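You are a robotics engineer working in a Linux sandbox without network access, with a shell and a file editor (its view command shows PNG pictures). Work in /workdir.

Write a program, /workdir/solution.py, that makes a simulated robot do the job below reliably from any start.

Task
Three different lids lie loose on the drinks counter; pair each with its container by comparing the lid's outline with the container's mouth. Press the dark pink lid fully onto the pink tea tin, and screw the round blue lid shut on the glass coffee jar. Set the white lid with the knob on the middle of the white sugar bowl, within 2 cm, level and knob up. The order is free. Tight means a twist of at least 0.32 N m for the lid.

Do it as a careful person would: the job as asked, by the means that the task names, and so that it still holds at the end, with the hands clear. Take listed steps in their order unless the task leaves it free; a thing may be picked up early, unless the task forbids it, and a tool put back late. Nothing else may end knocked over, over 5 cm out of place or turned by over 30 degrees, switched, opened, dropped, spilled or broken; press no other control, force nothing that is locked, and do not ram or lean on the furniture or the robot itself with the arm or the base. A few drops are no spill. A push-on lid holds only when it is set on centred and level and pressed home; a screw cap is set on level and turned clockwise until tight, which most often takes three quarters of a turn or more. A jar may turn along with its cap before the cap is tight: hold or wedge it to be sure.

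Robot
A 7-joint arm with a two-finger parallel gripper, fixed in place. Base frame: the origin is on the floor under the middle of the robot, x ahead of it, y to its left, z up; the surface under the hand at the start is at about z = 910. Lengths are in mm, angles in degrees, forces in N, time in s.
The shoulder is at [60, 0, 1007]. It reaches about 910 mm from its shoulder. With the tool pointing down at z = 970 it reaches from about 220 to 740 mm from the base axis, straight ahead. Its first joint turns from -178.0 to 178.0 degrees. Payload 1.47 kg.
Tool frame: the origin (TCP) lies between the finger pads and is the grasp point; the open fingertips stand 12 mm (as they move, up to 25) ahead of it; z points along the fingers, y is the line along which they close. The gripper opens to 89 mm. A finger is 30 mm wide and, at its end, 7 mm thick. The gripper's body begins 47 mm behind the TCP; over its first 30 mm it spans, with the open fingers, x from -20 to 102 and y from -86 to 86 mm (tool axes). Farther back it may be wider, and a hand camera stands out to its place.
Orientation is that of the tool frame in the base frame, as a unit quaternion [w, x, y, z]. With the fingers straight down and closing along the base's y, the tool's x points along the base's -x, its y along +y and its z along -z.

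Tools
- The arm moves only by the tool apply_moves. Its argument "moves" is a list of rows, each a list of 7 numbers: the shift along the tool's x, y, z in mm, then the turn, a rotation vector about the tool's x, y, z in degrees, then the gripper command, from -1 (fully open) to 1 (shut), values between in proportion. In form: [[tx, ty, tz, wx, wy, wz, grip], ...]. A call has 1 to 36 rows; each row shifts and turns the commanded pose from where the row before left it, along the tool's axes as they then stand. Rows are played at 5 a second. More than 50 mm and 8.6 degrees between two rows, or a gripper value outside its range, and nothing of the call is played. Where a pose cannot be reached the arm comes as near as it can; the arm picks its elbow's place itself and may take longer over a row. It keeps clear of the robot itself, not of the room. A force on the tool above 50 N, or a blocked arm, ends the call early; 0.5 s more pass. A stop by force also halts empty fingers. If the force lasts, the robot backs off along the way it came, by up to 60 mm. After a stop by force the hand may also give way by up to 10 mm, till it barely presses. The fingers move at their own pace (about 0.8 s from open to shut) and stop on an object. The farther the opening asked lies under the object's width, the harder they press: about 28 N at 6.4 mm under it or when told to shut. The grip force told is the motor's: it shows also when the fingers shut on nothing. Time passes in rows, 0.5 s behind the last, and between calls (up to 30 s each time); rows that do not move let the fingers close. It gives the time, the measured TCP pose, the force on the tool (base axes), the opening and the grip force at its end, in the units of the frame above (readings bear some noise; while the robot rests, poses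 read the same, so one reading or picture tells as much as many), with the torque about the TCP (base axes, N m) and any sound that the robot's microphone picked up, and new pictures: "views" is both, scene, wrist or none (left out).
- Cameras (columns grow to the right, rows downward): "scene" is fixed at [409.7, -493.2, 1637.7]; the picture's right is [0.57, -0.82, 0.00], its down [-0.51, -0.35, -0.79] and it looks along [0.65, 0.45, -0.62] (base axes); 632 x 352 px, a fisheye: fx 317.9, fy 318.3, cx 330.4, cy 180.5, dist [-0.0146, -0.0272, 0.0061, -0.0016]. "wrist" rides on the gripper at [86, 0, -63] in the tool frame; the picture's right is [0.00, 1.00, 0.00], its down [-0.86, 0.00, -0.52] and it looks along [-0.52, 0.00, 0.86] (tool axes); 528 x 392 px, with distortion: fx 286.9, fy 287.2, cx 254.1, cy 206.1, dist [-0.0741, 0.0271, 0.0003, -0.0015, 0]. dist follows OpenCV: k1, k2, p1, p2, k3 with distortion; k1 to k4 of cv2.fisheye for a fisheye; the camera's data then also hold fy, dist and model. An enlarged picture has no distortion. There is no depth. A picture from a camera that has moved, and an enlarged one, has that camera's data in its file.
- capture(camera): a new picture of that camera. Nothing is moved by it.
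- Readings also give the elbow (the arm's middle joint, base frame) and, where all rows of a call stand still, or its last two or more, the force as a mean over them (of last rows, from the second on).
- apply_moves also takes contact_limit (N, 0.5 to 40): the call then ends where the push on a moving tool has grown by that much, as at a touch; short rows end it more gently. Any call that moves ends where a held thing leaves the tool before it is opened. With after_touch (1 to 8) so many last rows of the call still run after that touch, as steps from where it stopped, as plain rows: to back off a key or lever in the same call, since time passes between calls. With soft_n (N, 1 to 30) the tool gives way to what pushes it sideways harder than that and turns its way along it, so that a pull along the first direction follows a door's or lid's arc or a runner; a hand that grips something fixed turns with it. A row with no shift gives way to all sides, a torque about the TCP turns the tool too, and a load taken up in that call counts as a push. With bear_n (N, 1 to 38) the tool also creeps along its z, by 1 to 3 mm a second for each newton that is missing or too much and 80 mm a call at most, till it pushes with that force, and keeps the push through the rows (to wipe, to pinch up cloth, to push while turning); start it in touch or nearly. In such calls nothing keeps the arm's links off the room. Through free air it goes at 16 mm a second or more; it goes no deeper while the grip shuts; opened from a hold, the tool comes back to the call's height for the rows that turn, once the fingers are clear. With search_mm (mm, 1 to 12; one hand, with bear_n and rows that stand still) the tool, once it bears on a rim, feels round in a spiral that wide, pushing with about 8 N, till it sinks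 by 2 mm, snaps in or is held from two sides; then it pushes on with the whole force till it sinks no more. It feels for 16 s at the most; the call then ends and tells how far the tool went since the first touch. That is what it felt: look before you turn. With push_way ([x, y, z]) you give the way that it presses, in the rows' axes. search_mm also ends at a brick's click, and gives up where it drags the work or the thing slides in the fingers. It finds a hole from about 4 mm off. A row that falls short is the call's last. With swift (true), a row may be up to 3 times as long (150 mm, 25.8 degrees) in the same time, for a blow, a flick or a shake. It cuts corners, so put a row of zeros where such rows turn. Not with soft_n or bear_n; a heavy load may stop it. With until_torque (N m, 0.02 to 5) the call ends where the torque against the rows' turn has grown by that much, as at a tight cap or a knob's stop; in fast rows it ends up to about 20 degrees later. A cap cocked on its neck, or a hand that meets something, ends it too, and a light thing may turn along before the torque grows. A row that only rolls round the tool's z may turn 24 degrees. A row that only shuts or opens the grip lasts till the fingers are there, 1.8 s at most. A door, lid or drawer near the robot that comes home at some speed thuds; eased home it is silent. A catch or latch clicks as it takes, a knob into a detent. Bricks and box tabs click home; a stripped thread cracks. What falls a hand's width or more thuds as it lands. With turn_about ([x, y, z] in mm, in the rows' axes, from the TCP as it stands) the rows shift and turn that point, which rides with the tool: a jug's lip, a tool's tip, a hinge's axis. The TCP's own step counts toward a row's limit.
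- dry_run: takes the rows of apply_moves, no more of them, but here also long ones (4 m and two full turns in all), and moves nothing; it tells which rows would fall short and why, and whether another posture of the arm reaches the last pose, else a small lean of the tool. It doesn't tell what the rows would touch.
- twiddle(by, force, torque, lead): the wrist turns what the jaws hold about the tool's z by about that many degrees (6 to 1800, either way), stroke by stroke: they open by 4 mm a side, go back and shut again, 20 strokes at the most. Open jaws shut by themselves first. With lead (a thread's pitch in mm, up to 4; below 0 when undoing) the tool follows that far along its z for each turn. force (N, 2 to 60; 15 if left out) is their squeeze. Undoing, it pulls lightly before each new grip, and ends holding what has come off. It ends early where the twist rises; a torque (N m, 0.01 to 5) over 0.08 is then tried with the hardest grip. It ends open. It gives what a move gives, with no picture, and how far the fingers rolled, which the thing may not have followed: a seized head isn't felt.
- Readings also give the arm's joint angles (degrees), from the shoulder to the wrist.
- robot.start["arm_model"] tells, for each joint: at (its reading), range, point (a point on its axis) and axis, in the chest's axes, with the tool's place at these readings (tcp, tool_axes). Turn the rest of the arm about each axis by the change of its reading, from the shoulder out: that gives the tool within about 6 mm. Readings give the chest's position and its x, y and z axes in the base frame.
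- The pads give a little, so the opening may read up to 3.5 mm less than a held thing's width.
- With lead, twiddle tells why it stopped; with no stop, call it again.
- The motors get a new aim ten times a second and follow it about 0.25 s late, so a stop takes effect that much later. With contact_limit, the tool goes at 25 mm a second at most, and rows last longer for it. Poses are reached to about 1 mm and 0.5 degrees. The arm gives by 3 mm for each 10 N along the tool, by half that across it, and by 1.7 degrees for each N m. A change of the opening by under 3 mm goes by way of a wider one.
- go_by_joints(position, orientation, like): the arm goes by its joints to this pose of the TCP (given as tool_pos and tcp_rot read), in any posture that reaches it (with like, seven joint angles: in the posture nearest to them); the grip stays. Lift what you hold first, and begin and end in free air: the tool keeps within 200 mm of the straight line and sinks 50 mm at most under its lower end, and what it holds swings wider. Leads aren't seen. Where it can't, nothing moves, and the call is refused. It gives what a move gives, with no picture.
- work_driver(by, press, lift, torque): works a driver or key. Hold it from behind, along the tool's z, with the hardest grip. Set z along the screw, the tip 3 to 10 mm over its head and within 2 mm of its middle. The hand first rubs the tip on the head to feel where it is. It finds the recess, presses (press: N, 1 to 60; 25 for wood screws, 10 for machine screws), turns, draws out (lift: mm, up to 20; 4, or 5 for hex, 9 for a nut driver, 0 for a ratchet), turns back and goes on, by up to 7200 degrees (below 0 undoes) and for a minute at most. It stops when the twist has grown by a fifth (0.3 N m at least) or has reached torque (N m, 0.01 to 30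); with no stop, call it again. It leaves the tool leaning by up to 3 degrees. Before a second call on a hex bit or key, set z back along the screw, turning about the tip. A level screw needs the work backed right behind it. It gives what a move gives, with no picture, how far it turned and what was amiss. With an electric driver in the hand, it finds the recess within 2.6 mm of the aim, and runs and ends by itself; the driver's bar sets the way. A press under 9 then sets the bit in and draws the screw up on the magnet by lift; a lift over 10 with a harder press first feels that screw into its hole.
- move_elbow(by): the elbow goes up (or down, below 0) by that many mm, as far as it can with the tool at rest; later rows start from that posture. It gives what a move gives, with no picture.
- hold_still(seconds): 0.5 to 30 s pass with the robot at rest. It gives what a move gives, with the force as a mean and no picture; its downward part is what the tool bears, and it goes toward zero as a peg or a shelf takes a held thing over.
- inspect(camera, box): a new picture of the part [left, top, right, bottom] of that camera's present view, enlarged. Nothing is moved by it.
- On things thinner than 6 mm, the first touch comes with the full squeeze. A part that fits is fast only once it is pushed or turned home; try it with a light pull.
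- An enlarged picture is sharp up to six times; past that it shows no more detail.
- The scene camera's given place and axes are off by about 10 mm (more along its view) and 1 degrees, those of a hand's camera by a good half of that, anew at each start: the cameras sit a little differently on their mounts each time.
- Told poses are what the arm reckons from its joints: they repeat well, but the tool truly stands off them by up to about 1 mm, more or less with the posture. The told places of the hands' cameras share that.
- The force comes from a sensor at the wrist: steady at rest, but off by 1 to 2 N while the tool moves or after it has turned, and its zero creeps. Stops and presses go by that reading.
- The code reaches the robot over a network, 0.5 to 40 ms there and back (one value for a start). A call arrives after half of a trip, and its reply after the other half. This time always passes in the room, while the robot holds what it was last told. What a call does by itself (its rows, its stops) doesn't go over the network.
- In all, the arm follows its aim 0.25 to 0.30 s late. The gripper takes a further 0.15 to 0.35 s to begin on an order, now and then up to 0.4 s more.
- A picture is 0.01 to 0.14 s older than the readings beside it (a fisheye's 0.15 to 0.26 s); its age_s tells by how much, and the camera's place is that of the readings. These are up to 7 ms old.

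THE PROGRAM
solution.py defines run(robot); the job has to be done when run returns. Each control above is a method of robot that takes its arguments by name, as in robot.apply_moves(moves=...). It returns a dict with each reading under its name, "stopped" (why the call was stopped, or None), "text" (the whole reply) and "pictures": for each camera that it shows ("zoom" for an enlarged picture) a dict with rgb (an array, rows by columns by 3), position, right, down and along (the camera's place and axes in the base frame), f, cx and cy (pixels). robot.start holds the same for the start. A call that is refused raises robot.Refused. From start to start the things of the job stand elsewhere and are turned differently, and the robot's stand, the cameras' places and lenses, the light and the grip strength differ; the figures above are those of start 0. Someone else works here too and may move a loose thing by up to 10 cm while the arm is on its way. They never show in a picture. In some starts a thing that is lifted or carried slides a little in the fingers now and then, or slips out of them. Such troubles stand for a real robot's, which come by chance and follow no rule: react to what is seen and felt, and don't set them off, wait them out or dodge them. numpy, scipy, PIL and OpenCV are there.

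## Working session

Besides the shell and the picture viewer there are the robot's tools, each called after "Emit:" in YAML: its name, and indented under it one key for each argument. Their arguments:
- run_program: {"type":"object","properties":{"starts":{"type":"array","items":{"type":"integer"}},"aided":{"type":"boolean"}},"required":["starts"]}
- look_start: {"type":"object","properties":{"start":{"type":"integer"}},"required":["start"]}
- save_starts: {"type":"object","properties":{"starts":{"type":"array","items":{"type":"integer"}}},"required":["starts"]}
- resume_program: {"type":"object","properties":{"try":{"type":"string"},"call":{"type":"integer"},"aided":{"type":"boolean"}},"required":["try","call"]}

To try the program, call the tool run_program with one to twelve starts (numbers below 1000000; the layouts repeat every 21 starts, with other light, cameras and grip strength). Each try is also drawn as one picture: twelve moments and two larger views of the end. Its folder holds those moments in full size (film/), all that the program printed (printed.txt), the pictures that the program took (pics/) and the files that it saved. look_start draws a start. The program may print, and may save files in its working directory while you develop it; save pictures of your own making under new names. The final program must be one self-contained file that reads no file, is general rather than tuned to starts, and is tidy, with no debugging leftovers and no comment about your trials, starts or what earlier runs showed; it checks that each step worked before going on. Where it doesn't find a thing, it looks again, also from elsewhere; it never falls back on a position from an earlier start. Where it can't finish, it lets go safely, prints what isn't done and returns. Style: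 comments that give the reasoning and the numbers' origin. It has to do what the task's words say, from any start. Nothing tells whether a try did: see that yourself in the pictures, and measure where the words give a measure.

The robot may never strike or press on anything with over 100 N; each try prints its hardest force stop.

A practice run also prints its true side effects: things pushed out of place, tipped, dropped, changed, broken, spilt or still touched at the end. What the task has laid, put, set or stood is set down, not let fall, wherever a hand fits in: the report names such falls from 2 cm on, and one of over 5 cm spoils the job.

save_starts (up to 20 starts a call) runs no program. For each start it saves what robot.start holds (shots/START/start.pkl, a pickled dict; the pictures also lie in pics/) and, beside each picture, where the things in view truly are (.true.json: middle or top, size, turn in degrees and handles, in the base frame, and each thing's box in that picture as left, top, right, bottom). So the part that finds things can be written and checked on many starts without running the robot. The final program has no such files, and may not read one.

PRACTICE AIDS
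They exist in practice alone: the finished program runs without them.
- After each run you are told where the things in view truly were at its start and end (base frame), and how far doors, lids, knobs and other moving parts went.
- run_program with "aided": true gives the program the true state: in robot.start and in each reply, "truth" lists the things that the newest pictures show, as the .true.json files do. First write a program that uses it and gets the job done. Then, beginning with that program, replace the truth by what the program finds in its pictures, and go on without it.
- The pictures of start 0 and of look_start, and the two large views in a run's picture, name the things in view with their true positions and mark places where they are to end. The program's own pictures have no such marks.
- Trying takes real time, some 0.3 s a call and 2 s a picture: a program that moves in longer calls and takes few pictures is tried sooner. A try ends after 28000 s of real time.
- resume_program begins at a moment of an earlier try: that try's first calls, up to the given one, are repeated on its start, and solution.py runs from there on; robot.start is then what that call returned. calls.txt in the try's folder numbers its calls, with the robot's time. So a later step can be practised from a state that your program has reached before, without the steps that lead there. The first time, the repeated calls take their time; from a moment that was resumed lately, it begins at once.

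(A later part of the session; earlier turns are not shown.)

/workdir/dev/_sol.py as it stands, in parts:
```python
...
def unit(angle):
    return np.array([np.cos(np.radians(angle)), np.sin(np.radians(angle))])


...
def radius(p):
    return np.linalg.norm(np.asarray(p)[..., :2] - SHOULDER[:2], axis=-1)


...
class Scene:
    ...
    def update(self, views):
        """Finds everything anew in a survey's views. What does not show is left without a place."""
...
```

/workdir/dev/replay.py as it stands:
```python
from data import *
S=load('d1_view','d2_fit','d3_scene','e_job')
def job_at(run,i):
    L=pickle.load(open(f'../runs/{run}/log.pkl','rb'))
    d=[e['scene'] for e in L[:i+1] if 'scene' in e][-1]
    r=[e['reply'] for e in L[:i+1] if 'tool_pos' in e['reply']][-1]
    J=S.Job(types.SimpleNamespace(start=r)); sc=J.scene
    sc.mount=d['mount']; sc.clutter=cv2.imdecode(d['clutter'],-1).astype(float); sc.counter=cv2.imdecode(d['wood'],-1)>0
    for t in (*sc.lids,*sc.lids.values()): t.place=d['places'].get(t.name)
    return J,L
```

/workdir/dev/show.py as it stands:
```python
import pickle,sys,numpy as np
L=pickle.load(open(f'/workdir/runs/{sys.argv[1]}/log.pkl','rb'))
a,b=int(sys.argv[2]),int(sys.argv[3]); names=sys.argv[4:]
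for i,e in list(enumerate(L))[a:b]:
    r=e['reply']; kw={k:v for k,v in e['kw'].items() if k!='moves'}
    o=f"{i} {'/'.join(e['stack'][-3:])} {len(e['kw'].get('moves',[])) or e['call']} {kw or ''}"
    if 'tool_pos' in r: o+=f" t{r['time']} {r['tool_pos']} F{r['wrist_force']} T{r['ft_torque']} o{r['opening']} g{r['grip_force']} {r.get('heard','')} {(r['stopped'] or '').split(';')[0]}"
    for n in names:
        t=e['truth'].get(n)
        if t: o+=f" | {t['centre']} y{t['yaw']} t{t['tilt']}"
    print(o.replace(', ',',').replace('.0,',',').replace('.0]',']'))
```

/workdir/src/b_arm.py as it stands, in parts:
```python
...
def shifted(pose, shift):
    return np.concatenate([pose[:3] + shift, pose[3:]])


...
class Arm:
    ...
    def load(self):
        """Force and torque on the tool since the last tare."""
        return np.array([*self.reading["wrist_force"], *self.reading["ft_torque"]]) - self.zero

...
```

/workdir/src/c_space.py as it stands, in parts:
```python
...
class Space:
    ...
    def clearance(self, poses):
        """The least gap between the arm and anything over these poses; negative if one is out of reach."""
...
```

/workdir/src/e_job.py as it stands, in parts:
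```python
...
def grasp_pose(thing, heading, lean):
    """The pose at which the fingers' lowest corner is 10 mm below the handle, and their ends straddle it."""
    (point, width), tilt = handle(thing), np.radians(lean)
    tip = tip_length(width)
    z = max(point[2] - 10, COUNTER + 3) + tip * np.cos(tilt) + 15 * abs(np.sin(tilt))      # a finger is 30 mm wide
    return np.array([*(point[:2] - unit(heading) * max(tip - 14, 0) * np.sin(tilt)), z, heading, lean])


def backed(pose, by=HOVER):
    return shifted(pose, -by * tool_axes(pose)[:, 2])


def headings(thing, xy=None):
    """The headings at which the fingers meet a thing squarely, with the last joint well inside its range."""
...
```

```bash
cd /workdir && head -c 600 runs/029_start16/printed.txt; echo; python3 dev/show.py 029_start16 27 46 'sugar bowl lid' 'sugar bowl' | cut -c1-250; python3 dev/show.py 029_start16 86 96 'sugar bowl lid' 'sugar bowl' | cut -c1-260; head -c 400 runs/029_start11/printed.txt
```

```text
sink white lid 5.4; 3.5 F[ 1. -1.  4.] cop[-27.   9.]; sink white lid 4.9; 4.7 F[-1. -1.  7.] cop[ 19. -17.]; sink white lid 5.6; 4.7 F[-1. -1.  6.] cop[ 26. -11.]; sink white lid 5.5; 4.7 F[-1. -0.  6.] cop[ 18. -29.]; sink white lid 5.4; 4.9 F[-0. -1.  7.] cop[18. -9.]; sink white lid 5.3; 5.1 F[-0. -1.  8.] cop[15. -5.]; sink white lid 5.3; 5.1 F[-1.  1.  7.] cop[ -4. -21.]; sink white lid 5.4; 5.2 F[-1.  1.  7.] cop[ 13. -19.]; sink white lid 5.3; 5.2 F[-2. -2.  8.] cop[12. -5.]; sink white lid 5.5; 5.4 F[-0. -1.  7.] cop[-23. -33.]; Setback: the white lid does not find the mouth
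@88; sink
27 hover/travel/move 22  t61.6 [268.1,332,1020.3] F[-2.1,-0.3,-1.3] T[0.05,-0.3,0.01] o88.7 g0.0   | [161,479,928] y134.0 t0 | [269,332,942] y20.0 t0
28 hover/refine/look capture {'camera': 'wrist'} | [161,479,928] y134.0 t0 | [269,332,942] y20.0 t0
29 hover/travel/move 8  t63.8 [159.1,479.7,1010.1] F[-1.4,-0.4,-0.8] T[0.06,-0.2,0.01] o88.7 g0.1   | [161,479,928] y134.0 t0 | [269,332,942] y20.0 t0
30 hover/refine/look capture {'camera': 'wrist'} | [161,479,928] y134.0 t0 | [269,332,942] y20.0 t0
31 take/settle/move 3  t65.0 [160.5,479.1,989.7] F[-1.8,-0.7,-1.1] T[0.12,-0.26,0.01] o88.7 g0.1   | [161,479,928] y134.0 t0 | [269,332,942] y20.0 t0
32 take/settle/move 2  t66.0 [159.5,478.7,990.1] F[-1.2,-0.2,-1.1] T[0.05,-0.18,0.01] o88.7 g0.1   | [161,479,928] y134.0 t0 | [269,332,942] y20.0 t0
33 set_on/take/move 8 {'contact_limit': 5.0} t68.2 [159.9,478.6,954.7] F[-0.5,0.1,0.1] T[-0.03,-0.05,0] o88.7 g0.1   | [161,479,928] y134.0 t0 | [269,332,942] y20.0 t0
34 set_on/take/tare hold_still {'seconds': 0.5} t69.2 [160,478.7,955] F[-0.4,0.1,0] T[-0.03,-0.05,0] o88.7 g0.0   | [161,479,928] y134.0 t0 | [269,332,942] y20.0 t0
35 set_on/take/grip 2  t71.1 [160,478.7,955.1] F[-0.5,0.1,0.3] T[0.03,-0.1,0] o19.7 g27.8   | [160,479,928] y134.0 t0 | [269,332,942] y20.0 t0
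36 close/set_on/move 2  t72.1 [159.2,479,980] F[-0.8,0.2,-0.8] T[-0.03,-0.11,0.01] o19.7 g27.9   | [160,479,953] y134.0 t0 | [269,332,942] y20.0 t0
37 set_on/travel/move 11  t74.9 [269.5,331.7,1042.3] F[-0.6,-0.5,-1] T[0.07,-0.08,0] o19.7 g28.4   | [269,332,1015] y98.0 t0 | [269,332,942] y20.0 t0
38 set_on/in_hand/look capture {'camera': 'wrist'} | [269,332,1015] y98.0 t0 | [269,332,942] y20.0 t0
39 sink/settle/move 2  t76.0 [270,331.8,1025.9] F[-1.3,0.1,-0.5] T[-0.01,-0.18,0] o19.7 g28.0   | [270,332,999] y98.0 t1 | [269,332,942] y20.0 t0
40 set_on/sink/tare hold_still {'seconds': 0.5} t77.0 [270,331.9,1026] F[-1,0.1,-0.7] T[-0.01,-0.14,0] o19.7 g27.9   | [270,332,999] y98.0 t1 | [269,332,942] y20.0 t0
41 sink/lower/move 13 {'contact_limit': 3.0} t78.6 [270.6,331.9,1019.5] F[0,-0.7,-0.1] T[0.08,0.02,0] o19.7 g27.8  stopped in row 5: the force on the tool changed by as much as was asked | [271,332,992] y98.0 t2 | [269,332,942] y20.0 t0
42 set_on/sink/nudge 2 {'turn_about': [0,0,25]} t79.5 [271.2,332.1,1017.6] F[0.1,-1.1,3.9] T[0.03,-0.02,-0.02] o19.7 g27.8   | [272,333,991] y99.0 t4 | [270,332,943] y21.0 t2
43 sink/settle/move 2  t80.5 [269.8,331.7,1023.7] F[-0.4,-0.2,-0.5] T[0.04,-0.04,0] o19.7 g27.9   | [270,333,997] y99.0 t4 | [270,331,942] y21.0 t0
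44 sink/settle/move 2  t81.4 [271.9,332.2,1026.3] F[0.4,-0.3,-0.7] T[0.06,0.03,0] o19.7 g28.1   | [273,333,999] y99.0 t4 | [270,331,942] y21.0 t0
45 set_on/sink/tare hold_still {'seconds': 0.5} t82.5 [271.6,332.2,1026.1] F[0.3,-0.4,-0.6] T[0.05,0.06,0.01] o19.7 g27.7   | [272,333,999] y99.0 t4 | [270,331,942] y21.0 t0
86 sink/lower/move 13 {'contact_limit': 3.0} t128.0 [275,327.9,1019.6] F[-0.1,0.1,0.7] T[-0.02,0.04,0] o19.1 g27.9  stopped in row 6: the force on the tool changed by as much as was asked | [276,328,993] y101.0 t1 | [271,330,942] y19.0 t0
87 set_on/sink/nudge 2 {'turn_about': [0,0,25]} t128.9 [275.3,328.3,1019.5] F[-0.9,-1.3,6.4] T[-0.16,0.07,-0.03] o19.1 g28.4   | [276,329,993] y101.0 t1 | [271,330,942] y19.0 t0
88 run/let_go/tare hold_still {'seconds': 0.5} t129.9 [275.6,328.3,1019.4] F[-0.3,-0.9,6.4] T[-0.12,0.09,-0.02] o19.1 g27.8   | [276,329,993] y101.0 t1 | [271,330,942] y20.0 t0
89 let_go/travel/move 10  t132.7 [160.1,485,1011.6] F[1,-0.9,2.7] T[-0.17,0.23,0.03] o19.1 g28.0  stopped in row 10: the force on the tool passed its limit at 58 N (the readings are from after the stop) | [160,485,986] y138.0 t0 | [161,484,943] y48.0 t0
90 let_go/lower/move 36 {'contact_limit': 3.0} t133.9 [160.4,485.5,1012] F[0.9,-1.3,0.8] T[0.08,0.02,0] o19.1 g27.8  stopped in row 3: the force on the tool changed by as much as was asked | [160,485,986] y138.0 t0 | [161,484,943] y48.0 t0
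91 let_go/release/grip 2  t135.8 [161.1,484.8,1011.5] F[0.2,-0.3,-0.2] T[0.04,0.04,-0.01] o88.7 g0.1   | [160,485,986] y138.0 t0 | [161,484,942] y48.0 t0
92 let_go/release/move 5  t137.4 [160.7,483.3,1056.7] F[-0.1,0,-0.1] T[0,-0.01,0] o88.7 g0.1   | [160,485,986] y138.0 t0 | [161,484,942] y48.0 t0
93 survey/travel/move 5  t139.2 [139.4,371.8,1149] F[-0.4,0,-0.7] T[-0.01,-0.06,0.01] o88.7 g0.0   | [160,485,986] y138.0 t0 | [161,484,942] y48.0 t0
94 survey/swing/move 11  t141.9 [161.5,328.8,1374.4] F[-0.4,1.3,2.6] T[-0.43,0.07,-0.08] o88.7 g0.1   | [160,485,986] y138.0 t0 | [161,484,942] y48.0 t0
95 run/survey/look capture {'camera': 'wrist'} | [160,485,986] y138.0 t0 | [161,484,942] y48.0 t0
sink white lid 0.7; Setback: a pose was out of reach
@54; Setback: a pose was out of reach
@58; Setback: a pose was out of reach
@64; Setback: a pose was out of reach
@68; Setback: a pose was out of reach
@74; Setback: a pose was out of reach
@80; Setback: a pose was out of reach
@86; Setback: a pose was out of reach
@92; Setback: a pose was out of reach
@96; Setback: a pose was out of reach
@100;
```

```bash
cd /workdir && python3 - <<'E'
import pickle,numpy as np
L=pickle.load(open('runs/029_start11/log.pkl','rb'))
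for i,e in list(enumerate(L))[:62]:
    r=e['reply']
    if 'tool_pos' in r and (i<12 or i>42): print(i,'/'.join(e['stack'][-3:]),r['tool_pos'],r['joint angles'],r['elbow'], [l for l in r['text'].split('\n') if 'reach' in l])
print(L[0]['reply']['arm_model'])
L=pickle.load(open('runs/029_start16/log.pkl','rb'))
for i in (28,30,38): print(L[i]['tags'],L[i]['est'])
E
```

```text
0 _run_code/<module>/run [97.3, -378.9, 1234.8] [-83.9, -9.9, -0.3, 82.4, -0.1, 107.5, 95.7] [60.0, -1.0, 1305.0] []
1 survey/swing/move [97.5, -378.6, 1234.6] [-73.1, -10.0, -9.2, 82.4, -1.7, 107.6, 1.7] [51.8, -3.1, 1305.0] []
2 survey/swing/move [107.9, -341.8, 1374.6] [-90.1, -51.9, 3.2, 120.0, 8.3, 51.0, -6.1] [62.8, 197.9, 1229.1] []
4 survey/swing/move [194.9, -301.1, 1329.9] [-85.9, -52.4, 7.2, 119.0, 17.3, 64.2, -13.3] [51.9, 200.2, 1226.9] []
6 survey/swing/move [282.7, -264.6, 1374.5] [-85.5, -54.6, 12.2, 118.3, 35.1, 58.7, -24.9] [55.0, 208.9, 1219.0] []
8 survey/swing/move [334.5, -184.8, 1329.8] [-84.4, -56.9, 15.2, 116.8, 41.2, 75.7, -31.5] [52.1, 218.0, 1209.0] []
10 survey/swing/move [389.1, -107.0, 1374.4] [-83.6, -60.6, 16.6, 115.3, 58.7, 76.7, -39.6] [49.1, 231.0, 1194.9] []
43 sink/settle/move [318.6, -439.2, 1029.2] [-65.8, 6.2, 6.8, 99.2, -0.9, 74.8, 0.8] [100.0, -74.1, 1293.0] []
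44 sink/settle/move [318.5, -439.2, 1029.2] [-65.8, 6.3, 6.8, 99.2, -0.9, 74.8, 0.8] [100.0, -74.1, 1293.0] []
45 set_on/sink/tare [318.5, -439.2, 1029.2] [-65.8, 6.2, 6.8, 99.2, -0.9, 74.8, 0.8] [100.0, -74.1, 1293.0] []
46 sink/lower/move [319.0, -439.6, 1017.6] [-65.6, 6.4, 6.6, 100.9, -0.9, 72.9, 0.8] [99.9, -75.2, 1291.9] []
47 set_on/release/grip [319.0, -439.7, 1017.5] [-65.6, 6.4, 6.5, 100.9, -0.9, 72.8, 0.5] [99.9, -75.2, 1291.9] []
48 set_on/release/move [319.0, -439.6, 1062.4] [-65.1, 6.3, 6.1, 93.7, -0.8, 80.2, 0.4] [99.8, -74.1, 1293.0] []
50 survey/travel/move [253.0, -327.8, 1150.3] [-64.5, -16.7, 4.0, 103.8, 1.0, 92.9, -1.2] [48.9, 32.0, 1302.8] []
51 survey/swing/move [257.2, -283.4, 1376.1] [-51.1, -51.6, -1.6, 119.7, -4.0, 50.9, 2.9] [-65.0, 152.1, 1230.1] []
53 survey/swing/move [271.5, -268.7, 1366.2] [-50.5, -51.6, -0.4, 119.6, -1.4, 53.4, 1.0] [-65.0, 152.1, 1230.1] ["out of reach, approached as far as the arm can: row 1 (row 1: the arm would meet the robot's body; short by 13.0 mm and 2.0 degrees)"]
54 run/let_go/tare [271.3, -269.1, 1366.1] [-50.5, -51.5, -0.5, 119.6, -1.4, 53.5, 1.0] [-65.0, 152.1, 1230.1] []
55 let_go/release/grip [271.2, -269.1, 1366.1] [-50.5, -51.5, -0.5, 119.6, -1.4, 53.5, 1.0] [-65.0, 152.1, 1230.1] []
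56 let_go/release/move [271.2, -269.1, 1366.1] [-50.5, -51.5, -0.5, 119.6, -1.4, 53.5, 1.0] [-65.0, 152.1, 1230.1] []
57 survey/swing/move [282.6, -253.0, 1351.5] [-50.6, -51.8, 0.7, 119.7, 1.9, 56.8, -1.2] [-65.0, 152.8, 1229.9] ["out of reach, approached as far as the arm can: row 1 (row 1: the arm would meet the robot's body; short by 6.0 mm and 1.0 degrees)"]
58 run/let_go/tare [282.6, -253.2, 1351.6] [-50.6, -51.7, 0.7, 119.7, 1.9, 56.8, -1.2] [-65.0, 152.8, 1229.9] []
59 let_go/release/grip [282.6, -253.2, 1351.6] [-50.6, -51.7, 0.7, 119.7, 1.9, 56.8, -1.2] [-65.0, 152.8, 1229.9] []
60 let_go/release/move [282.6, -253.2, 1351.6] [-50.6, -51.7, 0.7, 119.7, 1.9, 56.8, -1.2] [-65.0, 152.8, 1229.9] []
61 survey/swing/move [276.3, -249.7, 1330.3] [-50.5, -51.5, 0.4, 119.6, 1.4, 61.8, -1.4] [-64.9, 152.1, 1230.0] []
{'at': [-83.94, -9.89, -0.32, 82.39, -0.11, 107.47, 95.73], 'range': [[-175.0, 175.0], [-116.0, 118.0], [-175.0, 175.0], [-3.0, 181.0], [-175.0, 175.0], [-95.0, 178.0], [-175.0, 175.0]], 'point': [[60.0, 0.0, 0.0], [60.0, 0.0, 0.0], [54.7, 50.0, 288.6], [59.9, -1.4, 297.7], [90.1, -303.3, 474.5], [90.1, -303.3, 474.5], [97.6, -379.0, 377.6]], 'axis': [[0.0, 0.0, 1.0], [0.9944, 0.1056, 0.0], [-0.0181, 0.1708, 0.9851], [0.995, 0.1001, 0.0009], [0.0952, -0.949, 0.3006], [0.995, 0.0996, -0.0009], [-0.0008, -0.0006, -1.0]], 'slides': [False, False, False, False, False, False, False], 'tcp': [97.4, -379.0, 227.8], 'tool_axes': [[-1.0, 0.0002, 0.0008], [0.0002, 1.0, -0.0006], [-0.0008, -0.0006, -1.0]]}
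['refine sugar bowl'] (array([269.58456648, 332.00048302, 942.5       ,   0.        ,
         0.        ,   0.        ]), np.float64(0.7538218180338542))
['refine white lid'] (array([159.81315888, 478.85104165, 928.        ,   0.        ,
         0.        ,   0.        ]), np.float64(1.0))
['held white lid'] (array([ 2.68653023e+02,  3.31419254e+02,  1.01425361e+03, -3.52860281e+01,
       -1.47579056e+00,  6.58070359e-01]), np.float64(0.7718603043329149))
```

```bash
cd /workdir && python3 - <<'E'
import pickle,numpy as np,glob
for p in sorted(glob.glob('runs/02[349]_*'),key=lambda s:int(s.split('start')[1])):
    L=pickle.load(open(p+'/log.pkl','rb')); o=[]
    for i,e in enumerate(L[:30]):
        r=e['reply']
        if 'tool_pos' in r and r['tool_pos'][2]>1320 and i:
            t=r['tool_pos']; b=np.degrees(np.arctan2(t[1],t[0]-60)); o.append(f"{b:.0f}:{r['joint angles'][0]-b:.0f}")
    print(p[9:],' '.join(o))
E
cd dev; python3 maps.py first 029 >/dev/null
```

```text
start0 46:-24 30:-18 14:-11 -2:-5 62:-33 78:-39 44:-24
start1 -2:24 14:17 30:11 46:5 62:-2 78:-7 74:11 45:7
start2 14:32 30:26 46:20 62:13 78:7 74:26 -2:42 45:20
start3 62:-19 78:-25 74:-8 46:-12 30:-6 14:-0 -2:7 45:-13
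start4 62:-7 78:-13 74:5 46:-0 30:6 44:-1
start4 62:-7 78:-13 46:-1 30:4 44:-2
start5 46:-16 62:-23 78:-29 74:-13 30:-7 14:-1 -2:5 44:-15
start6 78:-6 62:1 46:7 30:14 14:19 -2:26 45:7
start7 14:34 30:28 46:21 62:15 78:8 74:27 -2:44 44:23
start8 14:11 30:5 46:-1 62:-8 78:-14 74:5 -2:20 45:0
start9 30:-7 46:-13 62:-20 78:-26 74:-9 14:-1 -2:6 45:-14
start10 78:-12 62:-6 46:0 30:7 14:13 -2:20 74:4 45:0
start11 -82:-8 -66:-20 -50:-36 -34:-50 -18:-66 -2:-80 14:-94 -98:-42 -45:-67
start12 -50:28 -34:22 -18:15 -2:10 14:3 -66:36 -45:26
start13 14:10 30:5 46:-2 62:-7 78:-14 74:4 -2:21 44:0
start14 74:9 78:-9 62:-3 46:4 30:10 14:16 -2:23 44:3
start15 -50:14 -34:9 -18:2 -2:-4 14:-10 -66:25 -46:16
start16 78:-18 62:-12 46:-6 30:1 14:7 -2:13 74:-4 44:-6
start17 62:-30 78:-36 74:-20 46:-22 30:-16 14:-9 -2:-3 45:-23
start18 -50:39 -66:47 -82:54 -98:61 -114:77 -130:96 -90:77
start19 46:-18 62:-25 78:-31 74:-15 30:-10 14:-4 -2:2 45:-18
start20 14:29 30:23 46:17 62:11 78:4 74:23 -2:39 45:18
```

View /workdir/dev/m.png

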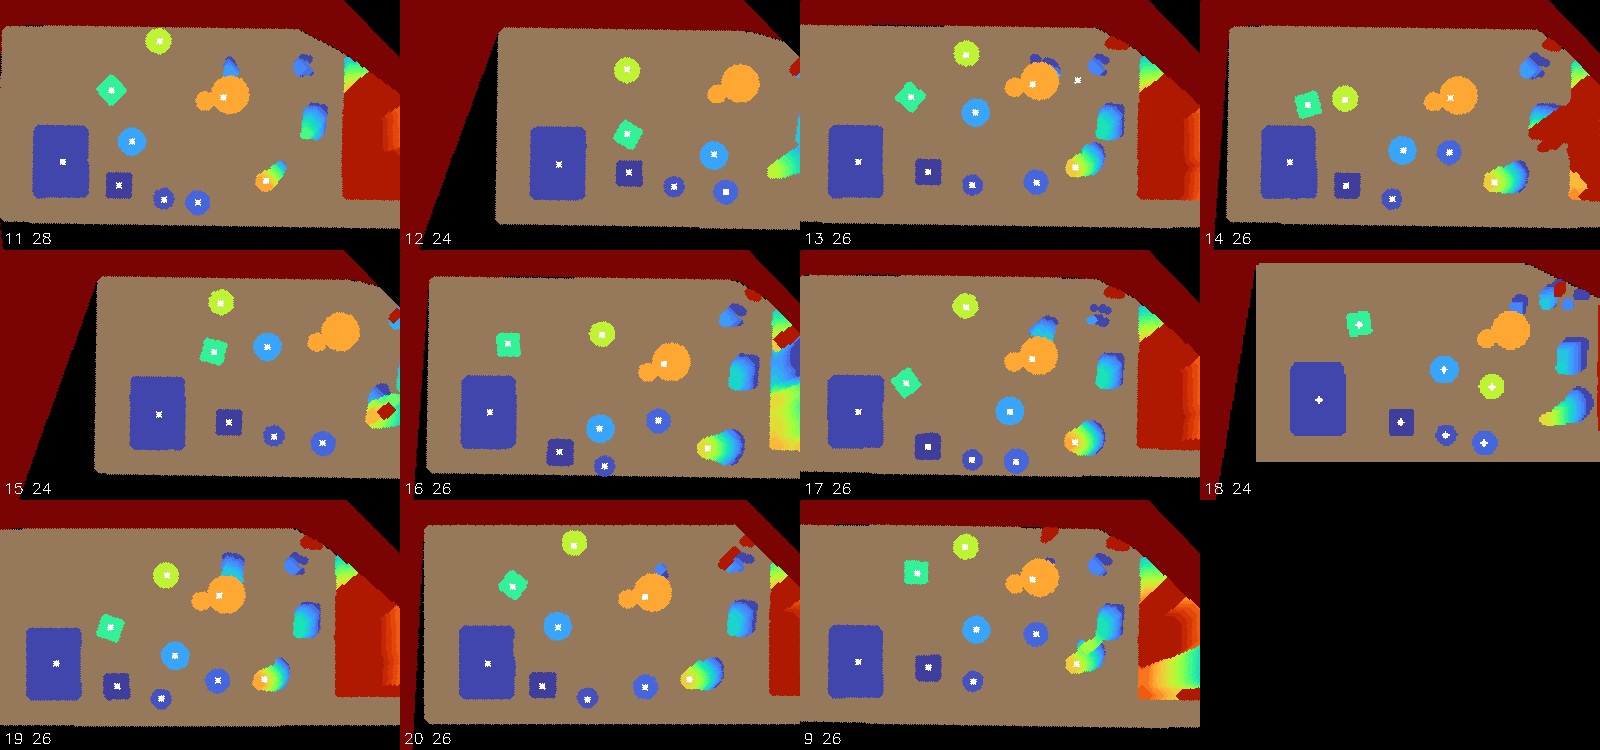

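View /workdir/runs/029_start11/film.png

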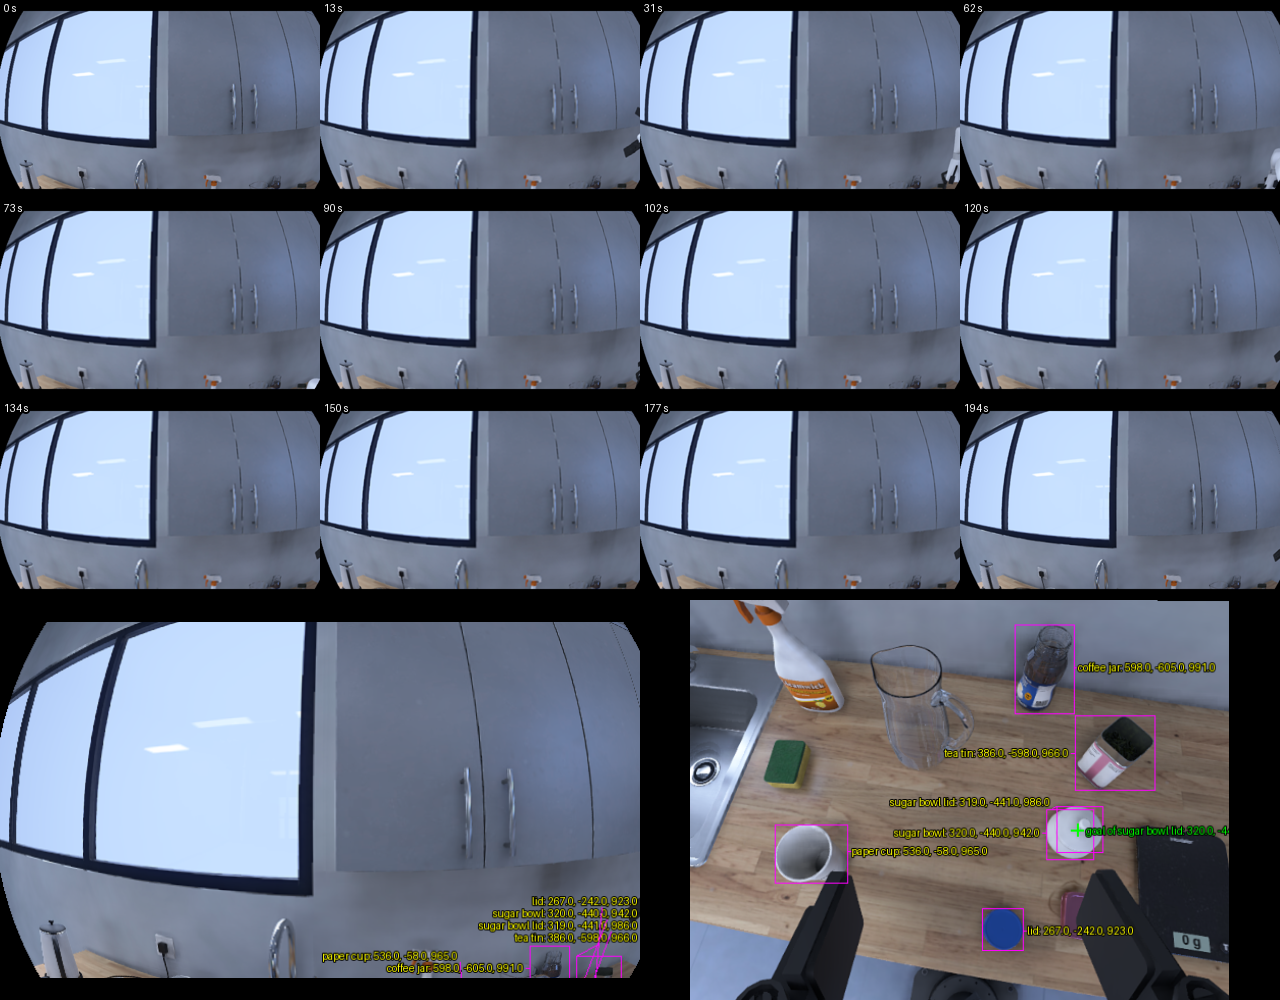

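```bash
cd /workdir/dev && cat > t1.py <<'E'
from replay import *
J,L=job_at('029_start14',46); sc=J.scene
c=sc.tin; lid=sc.lids[c]; print(c.place,sc.jar.place,S.radius(c.xy))
space=J.space(c)
for h in S.headings(c):
    for lean in (-10,0,5,10,15,25,35,45,55,65):
        p=S.grasp_pose(c,h,lean)
        print(round(h),lean,[round(space.clearance([q])) for q in [p,S.backed(p,27),S.backed(p),S.shifted(p,S.UP*12),S.shifted(p,S.UP*45)]])
E
python3 t1.py
```

```text
[634.4  286.27 966.5   28.02   0.     0.  ] [568.05 382.69 991.5    0.     0.     0.  ] 641.7830073104267
28 -10 [-100, -100, -100, -100, -100]
28 0 [-6, 2, -100, -6, -100]
28 5 [-6, 1, 14, -6, 7]
28 10 [-9, 3, 12, -8, 8]
28 15 [-6, 0, 12, -6, 10]
28 25 [-5, 4, 17, -5, 7]
28 35 [0, 6, 19, 0, 8]
28 45 [0, 12, 23, 0, 8]
28 55 [5, 18, 30, 5, 8]
28 65 [8, 23, 30, 8, 8]
-62 -10 [62, 72, -100, 66, -100]
-62 0 [45, 59, -100, 51, -100]
-62 5 [35, 48, -100, 42, -100]
-62 10 [26, 41, -100, 33, -100]
-62 15 [20, 31, -100, 27, -100]
-62 25 [0, 16, -100, 9, -100]
-62 35 [-16, 2, -100, -5, 26]
-62 45 [-32, -13, -100, -20, 13]
-62 55 [-42, -32, -100, -36, -3]
-62 65 [-42, -42, -100, -42, -21]
118 -10 [-16, -13, -100, -16, -100]
118 0 [-16, 0, -100, -15, -100]
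118 5 [-11, 9, -100, -5, -100]
118 10 [-4, 19, -100, 4, -100]
118 15 [4, 27, -100, 12, -100]
118 25 [24, -100, -100, 31, -100]
118 35 [43, -100, -100, 50, -100]
118 45 [50, -100, -100, 50, -100]
118 55 [23, -100, -100, 23, -100]
118 65 [4, -100, -100, 4, -100]
```

```bash
cd /workdir/dev && cat > lay.py <<'E'
from replay import *
R={}
for p in sorted(glob.glob('../runs/02[349]_*')):
    n=int(p.split('start')[1]); L=pickle.load(open(p+'/log.pkl','rb')); i,e=[(i,e) for i,e in enumerate(L) if 'scene' in e][0]
    r=[x['reply'] for x in L[:i+1] if 'tool_pos' in x['reply']][-1]
    R[n]=dict(scene=e['scene'],truth=e['truth'],reply=r)
pickle.dump(R,open('layouts.pkl','wb'))
for n in sorted(R):
    t=R[n]['truth']; s=t['kitchen scale']; a=s['yaw']+90; A=np.array([S.unit(a),S.unit(a+90)]); f=lambda p:(A@(np.array(p[:2])-s['centre'][:2])).round().astype(int).tolist()
    print(n,'sh',f([60,0]),*[f"{k[:10]}{f(t[k]['centre'])}" for k in ('tea tin','coffee jar','sugar bowl','sugar bowl lid','pink','blue','paper cup','water jug') if k in t])
E
python3 lay.py | tr -d ' ' 
```

```text
0sh[-427,257]teatin[161,333]coffeejar[301,267]sugarbowl[0,283]sugarbowl[-93,501]pink[-118,220]blue[-158,360]waterjug[163,540]Traceback (most recent call last):
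  File "/workdir/dev/lay.py", line 9, in <module>
    t=R[n]['truth']; s=t['kitchen scale']; a=s['yaw']+90; A=np.array([S.unit(a),S.unit(a+90)]); f=lambda p:(A@(np.array(p[:2])-s['centre'][:2])).round().astype(int).tolist()
                       ~^^^^^^^^^^^^^^^^^
KeyError: 'kitchen scale'
```

```bash
cd /workdir/dev && cat > lay.py <<'E'
from replay import *
R={}
for p in sorted(glob.glob('../runs/02[349]_*')):
    n=int(p.split('start')[1]); L=pickle.load(open(p+'/log.pkl','rb')); i,e=[(i,e) for i,e in enumerate(L) if 'scene' in e][0]
    r=[x['reply'] for x in L[:i+1] if 'tool_pos' in x['reply']][-1]
    R[n]=dict(scene=e['scene'],truth={**L[-1]['truth'],**e['truth']},reply=r)
for n in sorted(R):
    t=R[n]['truth']; s=t['water jug']; a=s['yaw']+110; A=np.array([S.unit(a),S.unit(a+90)]); o=np.array(s['centre'][:2])-A.T@[163,540]; f=lambda p:(A@(np.array(p[:2])-o)).round().astype(int).tolist()
    R[n].update(a=a,o=o,A=A)
    print(n,'sh',f([60,0]),*[f" {k[:3]}{f(t[k]['centre'])}" for k in ('tea tin','coffee jar','sugar bowl','sugar bowl lid','pink','blue','paper cup','kitchen scale') if k in t],sep='')
pickle.dump(R,open('layouts.pkl','wb'))
E
python3 lay.py | sed 's/, /,/g' 
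```

```text
0sh[-427,257] tea[161,333] cof[301,266] sug[0,283] sug[-92,501] pin[-118,220] blu[-157,360] pap[-97,680] kit[0,0]
1sh[-474,456] tea[261,270] cof[4,249] sug[-159,536] sug[-31,553] pin[-116,220] blu[-157,359] pap[-97,679] kit[-47,-52]
2sh[-435,257] tea[140,178] cof[326,364] sug[31,348] sug[-33,490] pin[-116,220] blu[-157,359] pap[-97,679] kit[-8,0]
3sh[-474,552] tea[96,191] cof[280,379] sug[-9,512] sug[-190,519] pin[-117,220] blu[-157,360] pap[-97,681] kit[-46,-55]
4sh[-474,17] tea[181,67] cof[120,354] sug[-22,514] sug[-13,377] pin[-116,220] blu[-157,360] pap[-97,679] kit[-47,60]
5sh[-422,507] tea[190,59] cof[156,358] sug[-1,474] sug[-134,466] pin[-117,220] blu[-157,360] pap[-97,680] kit[5,0]
6sh[-434,257] tea[170,263] cof[283,319] sug[-47,432] sug[-17,556] pin[-118,220] blu[-159,360] pap[-98,679] kit[-7,0]
7sh[-474,548] tea[85,368] cof[205,285] sug[-31,517] sug[-176,551] pin[-116,220] blu[-157,359] pap[-97,679] kit[-47,40]
8sh[-448,257] tea[1,162] cof[210,220] sug[84,349] sug[-97,518] pin[-118,220] blu[-157,360] pap[-97,680] kit[-21,0]
9sh[-529,358] tea[179,179] cof[262,331] sug[5,368] sug[-7,555] pin[-117,220] blu[-157,360] pap[-97,680] kit[-101,0]
10sh[-524,459] tea[-21,203] cof[123,234] sug[5,360] sug[-142,528] pin[-116,220] blu[-157,360] pap[-97,680] kit[-46,-48]
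11sh[-474,385] tea[179,193] cof[334,338] sug[21,258] sug[-168,466] pin[-116,221] blu[-157,360] pap[-97,681] kit[-47,43]
12sh[-520,42] tea[1,213] cof[203,207] sug[-58,483] sug[-172,522] pin[-119,220] blu[-159,360] pap[-99,680] kit[-93,0]
13sh[-517,358] tea[115,161] cof[251,334] sug[70,366] sug[-145,557] pin[-116,220] blu[-157,360] pap[-97,680] kit[-90,0]
14sh[-475,298] tea[133,95] cof[154,210] sug[-5,391] sug[-8,537] pin[-118,220] blu[-157,360] pap[-97,680] kit[-48,41]
15sh[-520,42] tea[101,167] cof[255,189] sug[121,335] sug[-179,513] pin[-118,220] blu[-157,360] pap[-97,680] kit[-93,0]
16sh[-424,257] tea[217,52] cof[254,346] sug[-41,344] sug[-14,524] pin[-118,220] blu[-157,360] pap[-97,680] kit[3,0]
17sh[-439,358] tea[80,151] cof[321,332] sug[-2,475] sug[-159,497] pin[-117,220] blu[-157,360] pap[-97,680] kit[-12,0]
18sh[-517,124] tea[190,89] cof[-6,503] sug[48,355] sug[-182,481] pin[-117,221] blu[-157,361] pap[-97,681] kit[-47,-36]
19sh[-474,388] tea[65,201] cof[229,376] sug[-22,404] sug[-99,536] pin[-116,220] blu[-157,359] pap[-97,679] kit[-47,30]
20sh[-475,308] tea[193,128] cof[323,318] sug[67,267] sug[-122,541] pin[-117,220] blu[-157,361] pap[-97,680] kit[-48,51]
```

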